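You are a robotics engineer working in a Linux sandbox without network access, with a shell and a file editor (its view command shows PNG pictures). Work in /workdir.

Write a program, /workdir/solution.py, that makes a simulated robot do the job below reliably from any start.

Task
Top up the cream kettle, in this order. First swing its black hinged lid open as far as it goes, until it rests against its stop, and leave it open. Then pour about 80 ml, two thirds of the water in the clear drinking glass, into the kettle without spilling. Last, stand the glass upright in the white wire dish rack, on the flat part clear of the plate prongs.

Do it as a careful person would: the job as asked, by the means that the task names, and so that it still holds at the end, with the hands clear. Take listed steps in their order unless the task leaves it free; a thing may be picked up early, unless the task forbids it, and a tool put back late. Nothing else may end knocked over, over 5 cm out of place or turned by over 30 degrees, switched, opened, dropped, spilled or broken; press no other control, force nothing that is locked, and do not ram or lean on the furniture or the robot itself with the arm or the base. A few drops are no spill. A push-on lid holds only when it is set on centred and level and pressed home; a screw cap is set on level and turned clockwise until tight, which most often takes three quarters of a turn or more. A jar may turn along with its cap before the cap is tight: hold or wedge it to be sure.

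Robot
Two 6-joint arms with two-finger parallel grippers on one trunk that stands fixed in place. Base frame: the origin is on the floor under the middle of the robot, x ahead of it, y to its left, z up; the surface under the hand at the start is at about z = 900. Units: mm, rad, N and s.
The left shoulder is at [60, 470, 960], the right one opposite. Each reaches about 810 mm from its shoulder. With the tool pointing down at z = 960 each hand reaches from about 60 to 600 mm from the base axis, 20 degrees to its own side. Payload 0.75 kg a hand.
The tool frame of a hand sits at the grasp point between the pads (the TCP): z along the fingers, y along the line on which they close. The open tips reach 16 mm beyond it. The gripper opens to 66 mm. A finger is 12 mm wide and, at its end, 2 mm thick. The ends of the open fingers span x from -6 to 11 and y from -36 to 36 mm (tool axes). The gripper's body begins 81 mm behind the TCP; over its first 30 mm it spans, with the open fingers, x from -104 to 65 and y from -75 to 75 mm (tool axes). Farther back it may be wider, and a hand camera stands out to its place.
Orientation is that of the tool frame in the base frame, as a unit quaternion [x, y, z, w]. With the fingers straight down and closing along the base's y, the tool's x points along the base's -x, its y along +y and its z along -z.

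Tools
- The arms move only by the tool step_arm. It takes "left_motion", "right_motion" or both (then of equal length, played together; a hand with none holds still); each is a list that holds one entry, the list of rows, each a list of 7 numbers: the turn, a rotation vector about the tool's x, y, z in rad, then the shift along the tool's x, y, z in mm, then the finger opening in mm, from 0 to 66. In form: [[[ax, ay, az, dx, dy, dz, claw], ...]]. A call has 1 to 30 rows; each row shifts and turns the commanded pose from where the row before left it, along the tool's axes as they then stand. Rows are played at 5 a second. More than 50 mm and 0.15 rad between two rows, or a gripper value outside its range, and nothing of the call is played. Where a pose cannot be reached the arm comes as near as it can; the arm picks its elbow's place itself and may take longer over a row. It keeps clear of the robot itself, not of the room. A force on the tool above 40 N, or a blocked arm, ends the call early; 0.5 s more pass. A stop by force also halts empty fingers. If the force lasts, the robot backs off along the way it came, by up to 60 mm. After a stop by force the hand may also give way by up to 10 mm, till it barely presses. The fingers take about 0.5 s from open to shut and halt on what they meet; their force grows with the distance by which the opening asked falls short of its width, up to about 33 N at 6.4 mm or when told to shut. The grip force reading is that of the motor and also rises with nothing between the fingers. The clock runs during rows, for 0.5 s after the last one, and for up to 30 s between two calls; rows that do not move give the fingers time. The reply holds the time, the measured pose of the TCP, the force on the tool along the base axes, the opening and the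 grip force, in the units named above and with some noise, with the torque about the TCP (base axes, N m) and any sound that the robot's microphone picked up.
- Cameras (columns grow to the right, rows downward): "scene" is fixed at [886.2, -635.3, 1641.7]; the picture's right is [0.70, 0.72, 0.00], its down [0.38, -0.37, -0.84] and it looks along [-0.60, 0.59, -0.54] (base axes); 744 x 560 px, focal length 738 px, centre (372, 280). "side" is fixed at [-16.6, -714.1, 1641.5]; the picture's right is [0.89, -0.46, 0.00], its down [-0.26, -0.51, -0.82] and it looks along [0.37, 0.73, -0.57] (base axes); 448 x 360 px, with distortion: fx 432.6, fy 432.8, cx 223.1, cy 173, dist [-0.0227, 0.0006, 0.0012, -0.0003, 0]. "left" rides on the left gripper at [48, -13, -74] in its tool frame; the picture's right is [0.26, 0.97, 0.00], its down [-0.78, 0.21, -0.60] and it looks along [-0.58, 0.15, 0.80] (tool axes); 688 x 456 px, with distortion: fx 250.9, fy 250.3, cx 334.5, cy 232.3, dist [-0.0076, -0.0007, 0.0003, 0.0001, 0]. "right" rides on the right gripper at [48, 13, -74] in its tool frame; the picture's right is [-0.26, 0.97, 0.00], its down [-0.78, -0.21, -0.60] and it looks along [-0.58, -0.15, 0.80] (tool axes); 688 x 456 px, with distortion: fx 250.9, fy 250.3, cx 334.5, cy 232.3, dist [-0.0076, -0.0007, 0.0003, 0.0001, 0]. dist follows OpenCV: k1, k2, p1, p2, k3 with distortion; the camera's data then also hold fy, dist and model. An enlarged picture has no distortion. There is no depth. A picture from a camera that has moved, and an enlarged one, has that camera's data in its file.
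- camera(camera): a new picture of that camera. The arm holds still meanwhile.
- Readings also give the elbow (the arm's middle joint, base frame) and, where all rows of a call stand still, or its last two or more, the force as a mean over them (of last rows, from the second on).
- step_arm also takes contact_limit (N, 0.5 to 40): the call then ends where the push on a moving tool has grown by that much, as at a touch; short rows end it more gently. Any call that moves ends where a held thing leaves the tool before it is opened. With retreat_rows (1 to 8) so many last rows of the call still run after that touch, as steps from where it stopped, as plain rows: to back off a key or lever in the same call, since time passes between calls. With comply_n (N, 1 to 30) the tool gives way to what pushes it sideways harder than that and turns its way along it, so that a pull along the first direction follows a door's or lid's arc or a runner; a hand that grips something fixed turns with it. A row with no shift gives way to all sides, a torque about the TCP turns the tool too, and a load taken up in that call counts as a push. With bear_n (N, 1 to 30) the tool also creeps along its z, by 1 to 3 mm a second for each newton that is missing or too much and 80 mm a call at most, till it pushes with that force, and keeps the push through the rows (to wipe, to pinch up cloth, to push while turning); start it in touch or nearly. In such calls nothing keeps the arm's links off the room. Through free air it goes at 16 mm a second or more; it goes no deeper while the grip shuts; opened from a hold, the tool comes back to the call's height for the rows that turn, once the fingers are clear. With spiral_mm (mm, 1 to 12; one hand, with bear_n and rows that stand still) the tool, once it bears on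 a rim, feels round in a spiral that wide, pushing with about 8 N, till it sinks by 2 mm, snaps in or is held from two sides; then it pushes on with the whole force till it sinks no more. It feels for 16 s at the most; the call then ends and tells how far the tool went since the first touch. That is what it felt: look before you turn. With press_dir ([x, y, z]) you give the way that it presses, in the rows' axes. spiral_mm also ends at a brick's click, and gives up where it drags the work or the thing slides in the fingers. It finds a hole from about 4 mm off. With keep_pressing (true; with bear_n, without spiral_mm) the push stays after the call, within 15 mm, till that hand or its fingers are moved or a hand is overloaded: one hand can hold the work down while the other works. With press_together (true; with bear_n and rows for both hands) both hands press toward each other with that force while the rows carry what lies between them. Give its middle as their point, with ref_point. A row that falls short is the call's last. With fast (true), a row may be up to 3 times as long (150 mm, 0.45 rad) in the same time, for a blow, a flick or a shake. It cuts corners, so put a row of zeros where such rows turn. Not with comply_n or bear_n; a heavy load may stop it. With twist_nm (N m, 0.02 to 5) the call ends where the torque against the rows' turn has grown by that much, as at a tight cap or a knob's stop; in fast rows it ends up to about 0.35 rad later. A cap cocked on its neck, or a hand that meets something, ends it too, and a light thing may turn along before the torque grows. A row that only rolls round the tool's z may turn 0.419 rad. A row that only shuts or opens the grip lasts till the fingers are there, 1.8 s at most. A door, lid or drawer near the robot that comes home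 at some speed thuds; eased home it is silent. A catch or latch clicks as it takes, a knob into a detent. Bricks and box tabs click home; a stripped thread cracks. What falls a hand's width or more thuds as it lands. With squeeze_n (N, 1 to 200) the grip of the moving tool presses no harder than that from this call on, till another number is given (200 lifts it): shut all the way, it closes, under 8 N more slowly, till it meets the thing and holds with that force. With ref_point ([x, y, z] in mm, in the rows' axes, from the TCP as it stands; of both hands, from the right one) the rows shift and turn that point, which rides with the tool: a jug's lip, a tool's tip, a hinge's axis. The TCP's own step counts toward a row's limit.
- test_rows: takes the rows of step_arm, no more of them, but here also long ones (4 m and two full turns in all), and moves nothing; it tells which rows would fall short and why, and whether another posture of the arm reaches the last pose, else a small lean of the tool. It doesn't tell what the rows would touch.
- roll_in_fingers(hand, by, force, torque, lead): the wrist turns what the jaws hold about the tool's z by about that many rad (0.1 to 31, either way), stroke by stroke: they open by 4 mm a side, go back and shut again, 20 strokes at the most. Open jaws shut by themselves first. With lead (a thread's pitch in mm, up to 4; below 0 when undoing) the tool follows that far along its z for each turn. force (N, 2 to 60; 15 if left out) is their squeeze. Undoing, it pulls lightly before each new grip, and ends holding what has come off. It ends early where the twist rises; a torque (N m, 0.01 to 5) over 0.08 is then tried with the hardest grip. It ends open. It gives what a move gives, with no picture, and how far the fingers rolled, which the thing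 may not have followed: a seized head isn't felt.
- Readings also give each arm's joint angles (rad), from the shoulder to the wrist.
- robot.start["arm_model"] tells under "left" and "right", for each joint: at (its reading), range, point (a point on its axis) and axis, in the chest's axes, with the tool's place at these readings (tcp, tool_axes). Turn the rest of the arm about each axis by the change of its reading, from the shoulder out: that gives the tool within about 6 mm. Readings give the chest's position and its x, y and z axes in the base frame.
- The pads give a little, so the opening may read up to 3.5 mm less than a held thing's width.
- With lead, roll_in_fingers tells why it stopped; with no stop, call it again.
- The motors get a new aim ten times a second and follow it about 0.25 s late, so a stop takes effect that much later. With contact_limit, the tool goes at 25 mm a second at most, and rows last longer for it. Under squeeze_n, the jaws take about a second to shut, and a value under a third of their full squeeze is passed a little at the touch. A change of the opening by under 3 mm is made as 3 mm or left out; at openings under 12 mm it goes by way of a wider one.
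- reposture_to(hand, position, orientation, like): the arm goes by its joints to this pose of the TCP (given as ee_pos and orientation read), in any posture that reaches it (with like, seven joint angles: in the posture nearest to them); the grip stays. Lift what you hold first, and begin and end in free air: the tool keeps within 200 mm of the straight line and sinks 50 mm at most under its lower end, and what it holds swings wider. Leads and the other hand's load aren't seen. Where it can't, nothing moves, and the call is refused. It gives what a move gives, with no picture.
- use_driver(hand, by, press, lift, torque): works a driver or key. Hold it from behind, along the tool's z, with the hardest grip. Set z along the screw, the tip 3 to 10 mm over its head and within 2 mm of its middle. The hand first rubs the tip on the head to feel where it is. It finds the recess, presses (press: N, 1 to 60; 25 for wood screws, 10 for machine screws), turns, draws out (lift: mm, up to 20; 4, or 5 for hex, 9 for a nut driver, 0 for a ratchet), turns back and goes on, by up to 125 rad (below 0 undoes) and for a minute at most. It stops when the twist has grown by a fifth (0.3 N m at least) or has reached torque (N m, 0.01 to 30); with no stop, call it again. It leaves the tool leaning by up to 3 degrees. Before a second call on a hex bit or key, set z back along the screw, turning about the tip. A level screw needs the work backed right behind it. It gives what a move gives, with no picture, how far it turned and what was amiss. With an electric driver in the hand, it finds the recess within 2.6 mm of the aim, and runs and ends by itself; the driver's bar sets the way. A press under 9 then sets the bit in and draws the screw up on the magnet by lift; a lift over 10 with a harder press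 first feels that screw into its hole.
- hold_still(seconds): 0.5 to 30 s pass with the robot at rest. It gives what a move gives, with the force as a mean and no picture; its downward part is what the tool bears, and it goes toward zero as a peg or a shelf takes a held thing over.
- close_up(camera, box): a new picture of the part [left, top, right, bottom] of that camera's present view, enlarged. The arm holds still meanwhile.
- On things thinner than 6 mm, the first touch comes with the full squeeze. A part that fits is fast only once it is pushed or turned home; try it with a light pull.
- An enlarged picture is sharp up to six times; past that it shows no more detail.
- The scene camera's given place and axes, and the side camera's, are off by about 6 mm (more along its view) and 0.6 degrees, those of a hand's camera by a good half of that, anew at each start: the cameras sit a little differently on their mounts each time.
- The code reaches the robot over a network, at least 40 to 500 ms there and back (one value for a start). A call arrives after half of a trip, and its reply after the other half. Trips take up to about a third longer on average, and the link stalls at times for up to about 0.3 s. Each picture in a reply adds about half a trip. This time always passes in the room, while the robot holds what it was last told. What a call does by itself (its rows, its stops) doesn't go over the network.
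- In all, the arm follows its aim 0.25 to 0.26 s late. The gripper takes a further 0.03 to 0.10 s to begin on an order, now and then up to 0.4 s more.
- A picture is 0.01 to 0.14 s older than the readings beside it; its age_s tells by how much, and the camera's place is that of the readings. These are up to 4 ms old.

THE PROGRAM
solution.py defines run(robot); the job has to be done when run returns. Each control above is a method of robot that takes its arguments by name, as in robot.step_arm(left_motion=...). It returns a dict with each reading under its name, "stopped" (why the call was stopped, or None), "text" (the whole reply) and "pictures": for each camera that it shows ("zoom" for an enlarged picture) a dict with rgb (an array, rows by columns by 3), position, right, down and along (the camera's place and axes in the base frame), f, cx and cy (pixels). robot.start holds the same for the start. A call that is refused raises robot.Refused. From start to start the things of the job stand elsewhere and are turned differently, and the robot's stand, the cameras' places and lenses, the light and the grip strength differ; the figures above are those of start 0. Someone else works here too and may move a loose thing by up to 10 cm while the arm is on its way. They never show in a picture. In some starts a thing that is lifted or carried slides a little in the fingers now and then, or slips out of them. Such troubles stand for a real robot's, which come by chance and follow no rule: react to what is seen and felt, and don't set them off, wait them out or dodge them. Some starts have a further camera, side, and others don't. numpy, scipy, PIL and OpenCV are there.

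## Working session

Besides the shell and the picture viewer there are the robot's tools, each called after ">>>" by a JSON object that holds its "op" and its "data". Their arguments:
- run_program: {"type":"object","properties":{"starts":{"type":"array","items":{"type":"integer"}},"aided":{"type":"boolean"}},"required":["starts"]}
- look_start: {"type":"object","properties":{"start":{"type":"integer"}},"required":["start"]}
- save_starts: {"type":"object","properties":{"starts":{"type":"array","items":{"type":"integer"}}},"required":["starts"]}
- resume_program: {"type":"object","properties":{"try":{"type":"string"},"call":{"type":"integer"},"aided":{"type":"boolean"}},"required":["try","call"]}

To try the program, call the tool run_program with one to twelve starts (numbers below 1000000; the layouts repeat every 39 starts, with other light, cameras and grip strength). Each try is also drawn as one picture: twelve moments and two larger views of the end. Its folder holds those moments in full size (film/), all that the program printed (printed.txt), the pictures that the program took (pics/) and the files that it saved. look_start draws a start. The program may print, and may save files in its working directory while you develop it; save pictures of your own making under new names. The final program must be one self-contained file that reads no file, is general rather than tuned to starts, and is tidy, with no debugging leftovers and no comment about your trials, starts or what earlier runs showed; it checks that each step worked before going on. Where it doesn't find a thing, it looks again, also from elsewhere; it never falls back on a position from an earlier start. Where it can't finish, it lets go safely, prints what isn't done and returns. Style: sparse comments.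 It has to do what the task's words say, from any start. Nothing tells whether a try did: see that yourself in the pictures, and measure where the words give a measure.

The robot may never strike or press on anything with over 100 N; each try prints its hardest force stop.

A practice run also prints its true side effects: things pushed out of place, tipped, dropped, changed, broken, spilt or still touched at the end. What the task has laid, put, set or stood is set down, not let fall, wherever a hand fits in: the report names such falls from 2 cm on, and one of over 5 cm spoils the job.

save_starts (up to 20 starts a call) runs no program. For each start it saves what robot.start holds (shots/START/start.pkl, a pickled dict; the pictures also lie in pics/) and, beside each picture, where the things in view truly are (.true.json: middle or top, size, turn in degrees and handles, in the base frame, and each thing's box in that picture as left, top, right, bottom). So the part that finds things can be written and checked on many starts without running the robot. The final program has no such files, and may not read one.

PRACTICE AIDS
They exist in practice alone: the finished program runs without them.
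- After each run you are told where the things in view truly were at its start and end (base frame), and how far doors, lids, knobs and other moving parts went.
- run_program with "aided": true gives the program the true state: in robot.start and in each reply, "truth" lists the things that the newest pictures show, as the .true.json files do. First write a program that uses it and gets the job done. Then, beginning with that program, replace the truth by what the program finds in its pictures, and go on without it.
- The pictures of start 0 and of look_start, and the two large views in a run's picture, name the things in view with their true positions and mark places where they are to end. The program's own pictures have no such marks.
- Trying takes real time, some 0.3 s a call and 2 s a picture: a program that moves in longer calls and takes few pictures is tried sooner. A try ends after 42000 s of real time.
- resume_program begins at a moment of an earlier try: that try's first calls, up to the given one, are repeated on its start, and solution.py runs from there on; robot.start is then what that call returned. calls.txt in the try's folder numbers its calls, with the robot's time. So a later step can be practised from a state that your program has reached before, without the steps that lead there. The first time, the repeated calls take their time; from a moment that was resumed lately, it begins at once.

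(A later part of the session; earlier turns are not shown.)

View /workdir/dev/v.png

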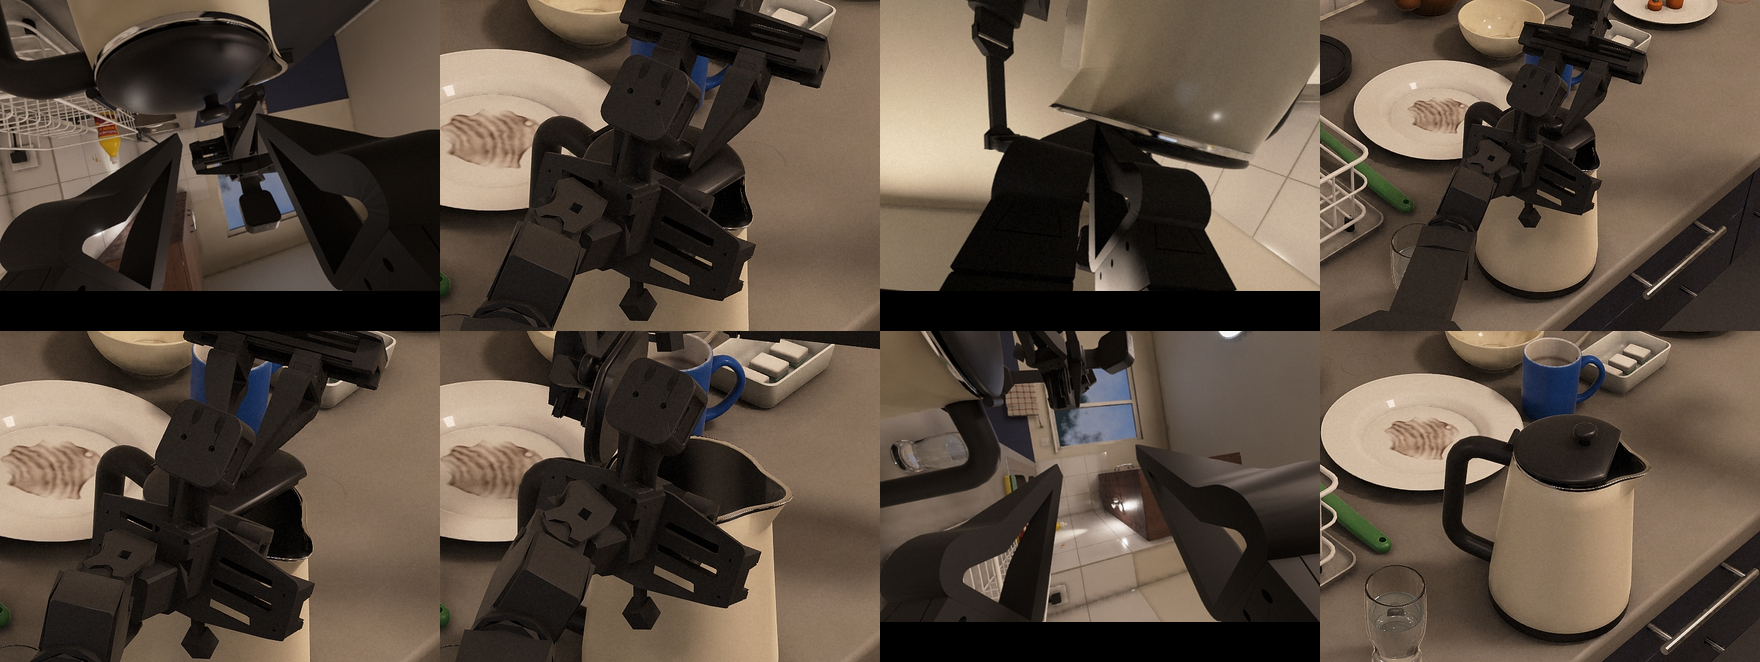

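```bash
cd /workdir && ls && wc -l src/*.py dev/*.py && cat src/1_core.py src/2_shapes.py
```

```text
dev
pics
runs
shots
solution.py
src
start0
  135 src/1_core.py
  225 src/2_shapes.py
  315 src/3_vision.py
  211 src/5_plan.py
  138 src/6_rig.py
   28 dev/S.py
   27 dev/e1.py
   24 dev/e2.py
   28 dev/e3.py
   50 dev/err.py
   18 dev/errfit.py
   53 dev/fingercal.py
   42 dev/fit0.py
   15 dev/io_.py
   49 dev/kcal.py
    9 dev/kin.py
   18 dev/lag.py
   43 dev/lib.py
   12 dev/mont.py
    4 dev/p.py
   32 dev/rackcal.py
   12 dev/rect.py
    5 dev/t.py
    7 dev/truth.py
  103 dev/x1.py
   37 dev/x2.py
 1640 total
"""Top up the kettle: open its lid, pour two thirds of the glass into it, stand the glass in the rack.

Wire models of the kettle, the glass, the rack and the fingers are fitted to the pictures. One filter
keeps their places together with the errors of the arms and cameras. Units are mm, rad and ml.
"""
import itertools
from copy import deepcopy

import cv2
import numpy as np
from scipy.ndimage import maximum_filter
from scipy.spatial.transform import Rotation

rad = np.radians
COUNTER = 900.0
EX, EY, EZ = np.eye(3)


class Trouble(Exception):
    """A step could not be finished."""


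# ---------------------------------------------------------------- geometry

def norm(v):
    return np.linalg.norm(v, axis=-1)


def unit(v):
    v = np.asarray(v, float)
    return v / np.maximum(norm(v), 1e-9)[..., None]


def wrap(angle):
    return (angle + np.pi) % (2 * np.pi) - np.pi


def vec(*parts):
    return np.stack(np.broadcast_arrays(*parts), -1).astype(float)


def grid(*axes):
    return np.stack(np.meshgrid(*axes, indexing="ij"), -1).reshape(-1, len(axes))


def spin(axis, angle):
    """Poses turned about the x, y or z axis."""
    angle = np.asarray(angle, float)
    i, j = (axis + 1) % 3, (axis + 2) % 3
    T = np.zeros(angle.shape + (4, 4))
    T[..., axis, axis] = T[..., 3, 3] = 1
    T[..., i, i] = T[..., j, j] = np.cos(angle)
    T[..., j, i] = np.sin(angle)
    T[..., i, j] = -np.sin(angle)
    return T


def shift(t):
    t = np.asarray(t, float)
    T = np.zeros(t.shape[:-1] + (4, 4)) + np.eye(4)
    T[..., :3, 3] = t
    return T


def twist(v):
    """Poses from a rotation vector and a shift."""
    v = np.asarray(v, float)
    T = shift(v[..., 3:])
    T[..., :3, :3] = Rotation.from_rotvec(v[..., :3].reshape(-1, 3)).as_matrix().reshape(T.shape[:-2] + (3, 3))
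    return T


def untwist(T):
    turn = Rotation.from_matrix(T[..., :3, :3].reshape(-1, 3, 3)).as_rotvec()
    return np.concatenate([turn.reshape(T.shape[:-2] + (3,)), T[..., :3, 3]], -1)


inv = np.linalg.inv


def place(T, points):
    return points @ np.swapaxes(T[..., :3, :3], -1, -2) + T[..., None, :3, 3]


def aim(point, heading, pitch, roll=0.0):
    """Tool pose with the fingers on a compass heading, pitched down from level."""
    return shift(point) @ spin(2, heading) @ spin(1, np.pi / 2 + np.asarray(pitch)) @ spin(2, roll)


def bearing(v):
    return np.arctan2(v[..., 1], v[..., 0])


def compass(angle):
    return vec(np.cos(angle), np.sin(angle), 0)


# ---------------------------------------------------------------- arm kinematics

SHOULDER = {"left": np.array([60.0, 470, 960]), "right": np.array([60.0, -470, 960])}
OTHER = {"left": "right", "right": "left"}
JOINT_LOW = np.array([-2.0, -1.6, 0.45, -2.8, 0.22, -2.8])
JOINT_HIGH = np.array([2.0, 1.13, 2.8, 2.8, 2.08, 2.8])
UPPER_ARM, FOREARM, HAND, ELBOW_KINK = 306.0, 300.0, 200.0, 0.196


def links(side, q):
    """Elbow, wrist centre and tool pose for joint angles."""
    q = np.moveaxis(q, -1, 0)
    base = shift(SHOULDER[side]) @ spin(2, q[0])
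    elbow = base @ spin(1, q[1] + ELBOW_KINK) @ shift(UPPER_ARM * EZ)
    wrist = elbow @ spin(1, q[2] - ELBOW_KINK) @ shift(FOREARM * EZ)
    tool = wrist @ spin(2, q[3]) @ spin(1, q[4]) @ spin(2, q[5]) @ shift(HAND * EZ)
    return elbow[..., :3, 3], wrist[..., :3, 3], tool


def forward(side, q):
    return links(side, q)[2]


def inverse(side, T):
    """Joint angles with the elbow up and the wrist bent forward; out of reach, the elbow is straight."""
    w = T[..., :3, 3] - HAND * T[..., :3, 2] - SHOULDER[side]
    yaw = bearing(w)
    bend = np.arccos(np.clip((norm(w) ** 2 - UPPER_ARM ** 2 - FOREARM ** 2) / (2 * UPPER_ARM * FOREARM), -1, 1))
    lean = np.arctan2(norm(w[..., :2]), w[..., 2]) - np.arctan2(FOREARM * np.sin(bend), UPPER_ARM + FOREARM * np.cos(bend))
    M = spin(1, -lean - bend) @ spin(2, -yaw) @ T
    return vec(yaw, lean - ELBOW_KINK, bend + ELBOW_KINK, np.arctan2(M[..., 1, 2], M[..., 0, 2]),
               np.arccos(np.clip(M[..., 2, 2], -1, 1)), np.arctan2(M[..., 2, 1], -M[..., 2, 0]))


def joint_room(q):
    return np.minimum(q - JOINT_LOW, JOINT_HIGH - q).min(-1)


# ---------------------------------------------------------------- shapes
# Kettle frame: on the counter under its axis, x toward the handle. Rack frame: flat part at x < 0.

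KETTLE_Z = np.array([0, 25, 110, 185, 196.0])
KETTLE_R = np.array([79, 78.5, 69.2, 60.4, 60])
KETTLE_TOP, KETTLE_MOUTH = 196.0, 54.0
HANDLE = np.array([[64, 0, 176], [99, 0, 179], [116, 0, 169], [122, 0, 156], [125, 0, 110], [127.5, 0, 66],
                   [116, 0, 45], [84, 0, 37.0]])
SWITCH = np.array([[70, -85, 22.0]])
SPOUT_RIM = np.array([-57, 21, 197.0])
HINGE = np.array([61.5, 0, 199])
KNOB = np.array([-13, 0, 222.0])
LID_R, LID_CUT, LID_OPEN = 58.7, -43.5, rad(82)

GLASS_Z = np.array([0, 5, 12, 22, 30, 40, 50, 60, 70, 85, 100, 112.0])
GLASS_R = np.array([24.5, 26, 25, 22.8, 23.5, 26, 28, 29.2, 29.6, 29.6, 29.3, 28.8])
GLASS_H, RIM_R, WALL, GLASS_FLOOR = 112.0, 28.1, 1.8, 12.0

RACK_RAILS = [(157, 207, 126, 6), (155, 205, 77, 4), (151.6, 201.5, 26, 5)]
RACK_WIRES = [-175, -145, -95, -65, -35, -5, 25, 55, 85, 115, 145, 175]
RACK_SPINES = [-87.6, -2.7, 100]
RACK_FLOOR, PRONG_TOP = 27.5, 96.0

BRIGHT_LINE, DARK_LINE, STEP, ANY_STEP = range(4)


def marks(points, along, kind, width=0.0, bright=0.0):
    """Rows of point, tangent, direction of the brighter side, kind and line width."""
    n = len(points)
    return np.column_stack([points, np.broadcast_to(unit(along), (n, 3)), np.broadcast_to(bright, (n, 3)),
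                            np.full(n, kind), np.full(n, width)])


def moved(T, m):
    R = T[:3, :3].T
    return np.column_stack([place(T, m[:, :3]), m[:, 3:6] @ R, m[:, 6:9] @ R, m[:, 9:]])


def line(a, b, n, *style):
    return marks(np.linspace(a, b, n), np.subtract(b, a), *style)


def ring(r, z, angles, kind, width=0.0, outward=0.0, upward=0.0):
    c, s = np.cos(angles), np.sin(angles)
    return marks(vec(r * c, r * s, z), vec(-s, c, 0), kind, width, vec(outward * c, outward * s, upward))


def flanks(eye, r, z, kind, width=0.0):
    """The two outlines of a turned body as seen from the eye."""
    slope = np.gradient(r, z)
    cosine = (r + slope * (eye[2] - z)) / max(norm(eye[:2]), 1)
    sides = []
    for sign in (1, -1):
        a = bearing(eye) + sign * np.arccos(np.clip(cosine, -1, 1))
        c, s = np.cos(a), np.sin(a)
        sides.append(marks(vec(r * c, r * s, z), vec(slope * c, slope * s, 1), kind, width)[abs(cosine) < 0.9])
    return np.vstack(sides)


def polyline(corners, n):
    t = np.linspace(0, len(corners) - 1, n)
    return vec(*[np.interp(t, range(len(corners)), c) for c in corners.T])


def lid_pose(angle):
    return shift(HINGE) @ spin(1, angle) @ shift(-HINGE)


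def kettle_body_marks(eye):
    around = rad(np.arange(0, 360, 6))
    near = around[np.cos(around - bearing(eye)) > 0.15]
    z = np.arange(25, 186, 7.0)
    return np.vstack([ring(78.9, 15.2, near, STEP, upward=1), ring(78.9, 2.6, near, STEP, upward=-1),
                      flanks(eye, np.interp(z, KETTLE_Z, KETTLE_R), z, ANY_STEP),
                      ring(59.4, 191, near[abs(near - np.pi) > 0.8], STEP, upward=-1)])


def handle_marks(eye):
    centre = polyline(HANDLE, 26)[1:-1]
    along = np.gradient(centre, axis=0)
    out = unit(np.cross(along, eye - centre))
    clear = abs((unit(along) * unit(eye - centre)).sum(1)) < 0.85
    return np.vstack([marks(centre + 11.5 * s * out, along, STEP, 0, s * out)[clear] for s in (1, -1)])


def lid_marks(eye, raised):
    around = rad(np.r_[20:140:5, 225:345:5])
    if not raised:
        return ring(LID_R, 198.7, around[np.cos(around - bearing(eye)) < 0.15], STEP, outward=1)
    return np.vstack([ring(LID_R, 199, around, STEP, outward=1),
                      line([LID_CUT, -34, 200], [LID_CUT, 34, 200], 14, STEP, 0, -EX)])


def glass_marks(eye):
    z = np.arange(36, 108, 3.0)
    around = rad(np.arange(0, 360, 5))
    near = around[np.cos(around - bearing(eye)) > 0.3]
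    return np.vstack([ring(RIM_R, GLASS_H - 0.8, around, DARK_LINE, 1.6),
                      flanks(eye, np.interp(z, GLASS_Z, GLASS_R) - 0.6, z, DARK_LINE, 1.2),
                      ring(GLASS_R[0], 0.5, near, ANY_STEP)])


def rack_marks():
    parts = []
    for (a, b, z, d), s in itertools.product(RACK_RAILS, (1, -1)):
        parts += [line([s * a, -180, z], [s * a, 180, z], 20, BRIGHT_LINE, d),
                  line([-130, s * b, z], [130, s * b, z], 14, BRIGHT_LINE, d)]
    for y in RACK_WIRES:
        parts.append(line([-135, y, 26], [135, y, 26], 8, BRIGHT_LINE, 3))
        parts += [line([s * 152, y, 45], [s * 155, y, 112], 3, BRIGHT_LINE, 3) for s in (1, -1)]
        if -100 < y < 120:
            parts.append(line([25, y, 93.6], [75, y, 93.6], 3, BRIGHT_LINE, 3))
    return np.vstack(parts + [line([x, -190, 22], [x, 190, 22], 14, BRIGHT_LINE, 3.5) for x in RACK_SPINES])


RACK_MARKS = rack_marks()

# One finger in the tool frame, y counted from its pad: the ends of its inner edge, its outer edge and its tip.
FINGER_EDGES = np.array([[-1.78, -0.17, 14.4], [-15.77, 3.69, -25], [8.46, 2.65, 13.1], [15.58, 15.9, -20],
                         [-0.75, -0.21, 15.17], [6.05, -0.08, 15.51]])
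FINGER_HULL = np.array([[-2, 0, 16], [11, 0, 16], [11, 2.5, 16], [-28, 5, -50], [-28, 28, -50], [31, 5, -47],
                        [34, 5, -60], [34, 29, -60], [31, 29, -45], [-25, 5, -76], [-25, 29, -76], [30, 5, -76]])


def both_fingers(points, opening):
    return [(points + [0, opening / 2, 0]) * [1, s, 1] for s in (1, -1)]


def finger_marks(opening):
    parts = []
    for s, (a, b, c, d, e, f) in zip((1, -1), both_fingers(FINGER_EDGES, opening)):
        parts += [line(a, b, 20, STEP, 0, -s * EY), line(c, d, 20, STEP, 0, EX + s * EY), line(e, f, 6, STEP, 0, EZ)]
    return np.vstack(parts)


def hand_balls(side, opening):
    """The hand as balls (x, y, z, radius) in the tool frame; the first six are the finger ends."""
    tips = [[4, 1, 10, 6], [3, 2, 0, 8], [3, 4, -11, 10]]
    roots = [[x * k, y, z, r] for y, z, r, k in ((9, -24, 11, 9), (14, -40, 13, 14), (16, -56, 14, 17), (16, -70, 14, 14))
             for x in (-1, 1.1)]
    balls = [[x, s * (y + opening / 2), z, r] for part in (tips, roots) for x, y, z, r in part for s in (1, -1)]
    balls += [[x, y, -90, 18] for x in (-10, 10) for y in (-64, -42, -20, 0, 20, 42, 64)]
    lens = -13 if side == "left" else 13
    balls += [[55, lens, -84, 14], [33, lens, -87, 10], [-12, 0, -112, 32], [-50, 0, -122, 18]]
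    balls += [[x, y, z, 22] for x, z in ((-96, -113), (-78, -122)) for y in (-9, 9)]
    return np.array(balls + [[0, 0, z, 36] for z in (-145, -175, -205)], float)


GLASS_BALLS = np.array([[(r - 5) * np.cos(a), (r - 5) * np.sin(a), z, 6]
                        for z, r in ((5, 26), (25, 24), (45, 27), (60, 29.5), (75, 29.6), (90, 29.6), (107, 29))
                        for a in rad(np.arange(0, 360, 45))])


def arm_balls(side, q, opening, load=None):
    """Centres and radii of the balls that cover an arm, and the glass that it holds at the pose `load`."""
    elbow, wrist, tool = links(side, q)
    balls = hand_balls(side, opening)
    if load is not None:
        balls = np.vstack([balls, np.column_stack([place(load, GLASS_BALLS[:, :3]), GLASS_BALLS[:, 3]])])
    t = np.linspace(0, 1, 8)[:, None]
    centres = [place(tool, balls[:, :3]), wrist[..., None, :] + t * (elbow - wrist)[..., None, :],
               elbow[..., None, :] + t[1:6] * (SHOULDER[side] - elbow)[..., None, :]]
    return np.concatenate(centres, -2), np.r_[balls[:, 3], np.full(13, 38.0)]


def outside(*gaps):
    """Signed distance to a box-like solid from the gaps along its axes."""
    gaps = np.stack(np.broadcast_arrays(*gaps), -1)
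    return norm(np.maximum(gaps, 0)) + np.minimum(gaps.max(-1), 0)


def kettle_distance(p):
    x, y, z = np.moveaxis(p, -1, 0)
    body = outside(np.hypot(x, y) - np.interp(z, KETTLE_Z, KETTLE_R), z - KETTLE_TOP - 1)
    spout = outside(np.hypot(x + 62, y) - 20, abs(z - 180) - 17)
    grip = outside(abs(x - 90) - 38, abs(y) - 1, abs(z - 108) - 71) - 11
    return np.minimum(np.minimum(body, spout), np.minimum(grip, norm(p - SWITCH[0]) - 30))


def lid_distance(p, angle, knob=True):
    p = p - HINGE
    c, s = np.cos(angle), np.sin(angle)
    p = vec(c * p[..., 0] - s * p[..., 2], p[..., 1], s * p[..., 0] + c * p[..., 2]) + HINGE
    r = norm(p[..., :2])
    disc = outside(r - LID_R, LID_CUT - p[..., 0], p[..., 2] - np.interp(r, [0, 30, 59], [208, 206, 201]), 194 - p[..., 2])
    return np.minimum(disc, norm(p - KNOB) - 13) if knob else disc


def glass_distance(p):
    return outside(norm(p[..., :2]) - GLASS_R.max(), p[..., 2] - GLASS_H)


def rack_distance(p):
    x, y, z = np.moveaxis(p, -1, 0)
    fence = outside(abs(outside(abs(x) - 136, abs(y) - 186) - 19) - 5, z - 129)
    prongs = outside(abs(x - 49) - 54, abs(y - 10) - 107, z - PRONG_TOP)
    return np.minimum(np.minimum(fence, prongs), outside(abs(x) - 168, abs(y) - 223, z - RACK_FLOOR))


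def glass_cells():
    """The inside of the glass as points of one cubic millimetre times `size` cubed."""
    size = 1.5
    across = np.arange(-30, 30, size) + size / 2
    p = grid(across, across, np.arange(GLASS_FLOOR + size / 2, GLASS_H, size))
    return p[norm(p[:, :2]) < np.interp(p[:, 2], GLASS_Z, GLASS_R) - WALL], size ** 3 / 1000


CELLS, CELL_ML = glass_cells()


def volume_at(level):
    return np.clip((level - CELLS[:, 2]) / 1.5 + 0.5, 0, 1).sum() * CELL_ML


def volume_kept(tilt):
    """What the glass holds when it is tilted that far."""
    down = np.array([np.sin(tilt), 0, -np.cos(tilt)])
    return np.clip((CELLS - [GLASS_R[-1] - WALL, 0, GLASS_H]) @ down / 1.5 + 0.5, 0, 1).sum() * CELL_ML


def tilt_keeping(volume):
    tilts = rad(np.arange(100, 10, -2.0))
    return np.interp(volume, [volume_kept(t) for t in tilts], tilts)
```

```bash
cd /workdir && cat src/3_vision.py
```

```text
# ---------------------------------------------------------------- pictures

def sample(image, u):
    """Image values at pixel positions of any shape."""
    flat = u.reshape(-1, 2).astype(np.float32)
    flat = np.pad(flat, ((0, -len(flat) % 1024), (0, 0))).reshape(-1, 1024, 2)
    values = cv2.remap(image, flat, None, cv2.INTER_LINEAR, borderMode=cv2.BORDER_REPLICATE)
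    return values.reshape((-1,) + image.shape[2:])[:u[..., 0].size].reshape(u.shape[:-1] + image.shape[2:])


def camera_pose(picture):
    U, _, V = np.linalg.svd(np.column_stack([picture["right"], picture["down"], picture["along"]]))
    T = shift(picture["position"])
    T[:3, :3] = U @ V
    return T


class View:
    """A picture without distortion, with the joint angles and openings of both arms at its time."""

    def __init__(self, camera, picture, joints, openings):
        self.camera, self.joints, self.openings = camera, joints, openings
        self.told = camera_pose(picture)
        self.f, self.centre = picture["f"], np.array([picture["cx"], picture["cy"]])
        self.rgb = np.ascontiguousarray(picture["rgb"])
        if picture.get("dist") is not None:
            K = np.array([[self.f, 0, self.centre[0]], [0, self.f, self.centre[1]], [0, 0, 1]])
            lens = K.copy()
            lens[1, 1] = picture.get("fy", self.f)
            self.rgb = cv2.undistort(self.rgb, lens, np.array(picture["dist"], float), None, K)
        self.size = np.array(self.rgb.shape[1::-1])
        grey = self.rgb.astype(np.float32).mean(2)
        self.log = np.log(cv2.GaussianBlur(grey, (0, 0), 0.7) + 0.1 * np.percentile(grey, 75) + 1)
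        self.slopes = {}

    def pixels(self, p):
        return self.centre + self.f * p[..., :2] / np.maximum(p[..., 2:], 1)

    def shows(self, p, border=4):
        u = self.pixels(p)
        return (p[..., 2] > 25) & (u > border).all(-1) & (u < self.size - border).all(-1)

    def normals(self, p, along, bright):
        """Pixel positions of marks and their normals, which point to the brighter side."""
        u = self.pixels(p)
        t = unit(self.pixels(p + along) - u)
        n = np.stack([-t[..., 1], t[..., 0]], -1)
        return u, n * np.where(((self.pixels(p + bright) - u) * n).sum(-1) < 0, -1, 1)[..., None]

    def support(self, poses, m, blur):
        """How well marks lie on lines and edges, for many poses in the camera's frame."""
        if blur not in self.slopes:
            gy, gx = np.gradient(cv2.GaussianBlur(self.log, (0, 0), blur) * blur)
            (hxy, hxx), hyy = np.gradient(gx * blur), np.gradient(gy * blur)[0]
            self.slopes[blur] = np.dstack([gx, gy]), np.dstack([hxx, hxy, hyy])
        scores, kind = [], m[:, 9]
        for T in np.array_split(poses, 1 + len(poses) * len(m) // 200000):
            R = np.swapaxes(T[:, :3, :3], 1, 2)
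            p = place(T, m[:, :3])
            u, n = self.normals(p, m[:, 3:6] @ R, m[:, 6:9] @ R)
            step = (sample(self.slopes[blur][0], u) * n).sum(-1)
            bend = (sample(self.slopes[blur][1], u) * vec(n[..., 0] ** 2, 2 * n[..., 0] * n[..., 1], n[..., 1] ** 2)).sum(-1)
            response = np.choose(kind.astype(int), [-bend / 0.04, bend / 0.02, step / 0.12, abs(step) / 0.08])
            scores.append((np.tanh(response) * self.shows(p)).mean(1))
        return np.concatenate(scores)

    def match(self, m, reach):
        """For marks in the camera's frame: the best fitting pixel within reach, the normal, and a weight."""
        u, n = self.normals(m[:, :3], m[:, 3:6], m[:, 6:9])
        t = np.stack([n[:, 1], -n[:, 0]], -1)[:, None]
        half = m[:, 10:] * self.f / np.maximum(m[:, 2:3], 1) / 2
        s = np.arange(-reach, reach + 0.1, 0.5)

        def profile(offset):
            at = u[:, None] + (s + offset)[..., None] * n[:, None]
            return sample(self.log, np.stack([at - 1.5 * t, at, at + 1.5 * t])).mean(0)

        middle = (profile(0.4 * half) + profile(-0.4 * half)) / 2
        a, b = profile(half + 1.3), profile(-half - 1.3)
        high, low = np.maximum(a, b), np.minimum(a, b)
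        response = np.choose(m[:, 9:10].astype(int), [middle - 0.7 * high - 0.3 * low, 0.7 * low + 0.3 * high - middle,
                                                      a - b, high - low])
        best = (np.minimum(response, 0.2 + 0.2 * response) * np.exp(-0.5 * (s / reach) ** 2)).argmax(1)
        best, rows = np.clip(best, 1, len(s) - 2), np.arange(len(m))
        before, peak, after = (response[rows, best + k] for k in (-1, 0, 1))
        offset = s[best] + 0.5 * np.clip(0.5 * (before - after) / np.minimum(before - 2 * peak + after, -1e-6), -1, 1)
        return u + offset[:, None] * n, n, np.clip((peak - 0.025) / 0.08, 0, 1)


# ---------------------------------------------------------------- what is known of the room and the robot

SPREADS = {"left": np.r_[rad([0.9, 0.5, 0.5, 3, 1.6, 2.3]), 5, 5, 4], "left lens": np.r_[rad([0.35] * 3), 4, 4, 4],
           "scene": np.r_[rad([0.5] * 3), 6, 6, 10], "jitter": np.r_[rad([0.08] * 3), 0.4, 0.4, 0.4],
           "kettle": np.array([15, 15, rad(10)]), "lid": np.array([1e-4]), "glass": np.array([15.0, 15]),
           "rack": np.array([15, 15, rad(2)]), "held": np.r_[rad([0.7, 2, 0.01]), 1.5, 0.5, 2]}
SPREADS.update({"right": SPREADS["left"], "right lens": SPREADS["left lens"], "side": SPREADS["scene"]})
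SLOT = {name: slice(end - len(SPREADS[name]), end)
        for name, end in zip(SPREADS, np.cumsum([len(s) for s in SPREADS.values()]))}
ROUGHNESS = {"kettle": 0.7, "lid": 1.0, "glass": 0.4, "held": 0.4, "rack": 0.3, "fingers": 0.2}


class World:
    """Mean and covariance of the arms' and cameras' errors and of the things' places."""

    def __init__(self):
        spread = np.concatenate(list(SPREADS.values()))
        self.x, self.P = np.zeros(len(spread)), np.diag(spread ** 2)
        self.known = set()
        self.hand, self.grip = None, None  # who holds the glass, and its pose in that tool's frame
        self.floor = COUNTER  # what the glass stands on

    def __getitem__(self, name):
        return self.x[SLOT[name]]

    def copy(self):
        return deepcopy(self)

    def reset(self, name, value=0.0, spread=None):
        k = SLOT[name]
        self.x[k], self.P[k], self.P[:, k] = value, 0, 0
        self.P[k, k] = np.diag(np.square(SPREADS[name] if spread is None else spread))
        self.known.add(name)

    def loosen(self, name, spread):
        self.P[SLOT[name], SLOT[name]] += np.diag(np.square(spread))

    def tool(self, side, q, x=None):
        """True tool pose at these joint readings."""
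        e = (self.x if x is None else x)[..., SLOT[side]]
        return shift(e[..., 6:]) @ forward(side, q + e[..., :6])

    def joints(self, side, T):
        """The joint readings at which the tool truly has the pose T."""
        return inverse(side, shift(-self[side][6:]) @ T) - self[side][:6]

    def balls(self, side, q, opening, load=None):
        centres, radii = arm_balls(side, q + self[side][:6], opening, load)
        return centres + self[side][6:], radii

    def load(self, x=None):
        """Pose of the held glass in the tool frame; it shifts about the point where it is gripped."""
        if self.grip is None:
            return None
        centre = shift(inv(self.grip)[2, 3] * EZ)
        return self.grip @ centre @ twist((self.x if x is None else x)[..., SLOT["held"]]) @ inv(centre)

    def pose(self, name, view=None, x=None):
        x = self.x if x is None else x
        if name == "fingers":
            return self.tool(view.camera, view.joints[view.camera], x)
        if name == "held":
            return self.tool(self.hand, view.joints[self.hand], x) @ self.load(x)
        if name == "lid":
            return self.pose("kettle", view, x) @ lid_pose(x[..., SLOT["lid"]][..., 0])
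        v = x[..., SLOT[name]]
        return shift(vec(v[..., 0], v[..., 1], self.floor if name == "glass" else COUNTER)) @ spin(2, v[..., 2] if v.shape[-1] > 2 else 0)

    def eye(self, view, x=None):
        """True pose of the camera."""
        x = self.x if x is None else x
        side = view.camera
        if side not in SHOULDER:
            return view.told @ twist(x[..., SLOT[side]])
        q = view.joints[side]
        return self.tool(side, q, x) @ inv(forward(side, q)) @ view.told @ twist(x[..., SLOT[side + " lens"]])

    def relative(self, view, names, x):
        """Poses of things in the camera's frame."""
        eye = inv(self.eye(view, x))
        shaken = twist(x[..., SLOT["jitter"]]) @ eye
        on_hand = {"fingers"} | ({"held"} if view.camera == self.hand else set())
        return np.stack([(eye if name in on_hand else shaken) @ self.pose(name, view, x) for name in names], -3)

    def hidden(self, view, points, name):
        """Which points are behind the kettle, an arm or the camera's own fingers."""
        camera = self.eye(view)
        eye = camera[:3, 3]
        rays, length = unit(eye - points), norm(eye - points)
        hidden = np.zeros(len(points), bool)
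        if "kettle" in self.known:
            steps = np.arange(6, 600, 7.0)
            p = place(inv(self.pose("kettle")), points[:, None] + steps[:, None] * rays[:, None])
            inside = (norm(p[..., :2]) < np.interp(p[..., 2], KETTLE_Z, KETTLE_R) - 2) & (p[..., 2] < KETTLE_TOP)
            if name != "lid":
                inside |= lid_distance(p, self["lid"][0]) < (0 if name == "kettle" else 3)
            hidden |= (inside & (steps < length[:, None])).any(1)
        for side in SHOULDER:
            if side == view.camera:
                hidden |= self.behind_fingers(view, camera, points)
                continue
            centres, radii = self.balls(side, view.joints[side], view.openings[side])
            offset = centres - points[:, None]
            depth = (offset * rays[:, None]).sum(-1)
            hidden |= ((depth > 0) & (depth < length[:, None]) & (norm(offset) ** 2 - depth ** 2 < radii ** 2)).any(1)
        return hidden

    def behind_fingers(self, view, camera, points):
        mask = np.zeros(view.log.shape, np.uint8)
        T = inv(camera) @ self.pose("fingers", view)
        for hull in both_fingers(FINGER_HULL, view.openings[view.camera]):
            p = place(T, np.linspace(hull[:, None], hull[None], 8).reshape(-1, 3))
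            cv2.fillConvexPoly(mask, cv2.convexHull(view.pixels(p[p[:, 2] > 4]).astype(np.int32)), 1)
        return sample(cv2.dilate(mask, np.ones((9, 9), np.uint8)), view.pixels(place(inv(camera), points))) > 0

    def visible_marks(self, view, name):
        """The marks of a thing that this picture should show, in the thing's own frame."""
        T, camera = self.pose(name, view), self.eye(view)
        eye = (inv(T) @ camera)[:3, 3]
        if name == "fingers":
            return finger_marks(view.openings[view.camera])
        if name == "rack":
            m = RACK_MARKS
        elif name == "kettle":
            m = np.vstack([kettle_body_marks(eye), handle_marks(eye)])
        elif name == "lid":
            m = lid_marks(eye, self["lid"][0] > 0.15)
        else:
            m = glass_marks(eye)
        m = m[view.shows(place(inv(camera) @ T, m[:, :3]))]
        return m[~self.hidden(view, place(T, m[:, :3]), name)] if len(m) else m

    def fitted(self, view, names, tries=6):
        """A copy that has taken in the picture, with the share of each thing's marks that lie on their edges."""
        result = self.copy()
        result.reset("jitter")
        fit = Fit(result, view, names)
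        if not fit.names:
            return result, {}
        best = max((fit.refine(z, reach) for z, reach in fit.guesses(tries)), key=lambda r: r[0])
        _, z, shares, information = fit.refine(best[1], 3)
        result.x = fit.x + fit.L @ z
        result.P = fit.L @ inv(information) @ fit.L.T
        return result, shares


class Fit:
    """Fits things to one picture; z counts in standard deviations from what was known before."""

    def __init__(self, world, view, names):
        self.world, self.view, self.wanted = world, view, names
        self.x = world.x.copy()
        values, axes = np.linalg.eigh(world.P / np.outer(*[np.sqrt(np.diag(world.P))] * 2))
        self.L = np.sqrt(np.diag(world.P))[:, None] * axes * np.sqrt(np.maximum(values, 1e-12))
        self.linearise(np.zeros(len(self.x)))

    def linearise(self, z):
        self.world.x = x = self.x + self.L @ z
        seen = {name: self.world.visible_marks(self.view, name) for name in self.wanted}
        self.names = [name for name in self.wanted if len(seen[name]) >= 12]
        self.marks = [seen[name] for name in self.names]
        if self.names:
            T = self.world.relative(self.view, self.names, np.vstack([x, x + 1e-3 * self.L.T]))
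            turn = untwist(T[1:] @ inv(T[0]))[..., :3]
            self.J = np.concatenate([turn, T[1:, :, :3, 3] - T[0, :, :3, 3]], -1).transpose(1, 2, 0) / 1e-3

    def seen(self, z):
        """All marks in the camera's frame, and how their pixels move with z."""
        poses = self.world.relative(self.view, self.names, self.x + self.L @ z)
        parts, slopes = [moved(T, m) for T, m in zip(poses, self.marks)], []
        for T, m, J in zip(poses, parts, self.J):
            p = m[:, :3]
            dp = np.cross(J[:3].T, (p - T[:3, 3])[:, None]) + J[3:].T
            depth = np.maximum(p[:, 2], 25)[:, None, None]
            slopes.append(self.view.f / depth * (dp[..., :2] - dp[..., 2:] * p[:, None, :2] / depth))
        return np.vstack(parts), np.vstack(slopes)

    def guesses(self, count):
        """Starting points from a coarse search along the least certain directions."""
        zero = np.zeros(len(self.x))
        _, G = self.seen(zero)
        _, size, axes = np.linalg.svd(G.transpose(0, 2, 1).reshape(-1, len(zero)) / np.sqrt(len(G)), full_matrices=False)
        size = size[:4][size[:4] > 1.5]
        if not len(size):
            return [(zero, 5)]
        step = 3.0
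        while np.prod(2 * np.ceil(2.8 * size / step) + 1) > 12000:
            step *= 1.15
        ranges = [np.arange(-np.ceil(2.8 * s / step), np.ceil(2.8 * s / step) + 1) * step / s for s in size]
        z = grid(*ranges) @ axes[:len(size)]
        poses = self.world.relative(self.view, self.names, self.x + z @ self.L.T)
        thin = 1 + len(G) // 220
        score = sum(self.view.support(poses[:, k], m[::thin], round(0.5 * step, 1)) * len(m) / len(G)
                    for k, m in enumerate(self.marks)) - 0.002 * norm(z) ** 2
        return [(z[i], 1.5 * step) for i in peaks(score.reshape([len(r) for r in ranges]), count)] + [(zero, 8)]

    def refine(self, z, reach):
        names = self.names
        self.linearise(z)
        if not self.names:
            self.linearise(0 * z)
            return -np.inf, 0 * z, dict.fromkeys(names, 0.0), np.eye(len(z))
        owner = np.repeat(np.arange(len(self.names)), [len(m) for m in self.marks])
        rough = np.array([ROUGHNESS[name] for name in self.names])[owner]
        for reach in np.geomspace(reach, 3, 6 if reach > 3 else 3):
            m, G = self.seen(z)
            sigma = np.hypot(0.5, rough * self.view.f / np.maximum(m[:, 2], 25))
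            found, n, weight = self.view.match(m, np.ceil(max(reach, 2 * np.median(sigma))))
            weight = weight * self.view.shows(m[:, :3])
            A = (G * n[:, None]).sum(-1)
            gap = ((found - self.view.pixels(m[:, :3])) * n).sum(1) + A @ z
            for scale in (reach / 2, reach / 3, reach / 4):
                w = weight / (1 + ((gap - A @ z) / np.maximum(scale, sigma)) ** 2) ** 2 / (2 * sigma) ** 2
                information = np.eye(len(z)) + (A.T * w) @ A
                z = np.linalg.solve(information, (A.T * w) @ gap)
        good = weight * np.exp(-0.5 * ((gap - A @ z) / (1.2 * sigma)) ** 2)
        shares = {name: good[owner == k].mean() for k, name in enumerate(self.names)}
        return (good - 0.2).sum() - 0.5 * z @ z, z, shares, information


def peaks(score, count):
    """Flat indices of the highest local maxima."""
    top = np.flatnonzero(score == maximum_filter(score, 3))
    return top[np.argsort(-score.flat[top])[:count]]
```

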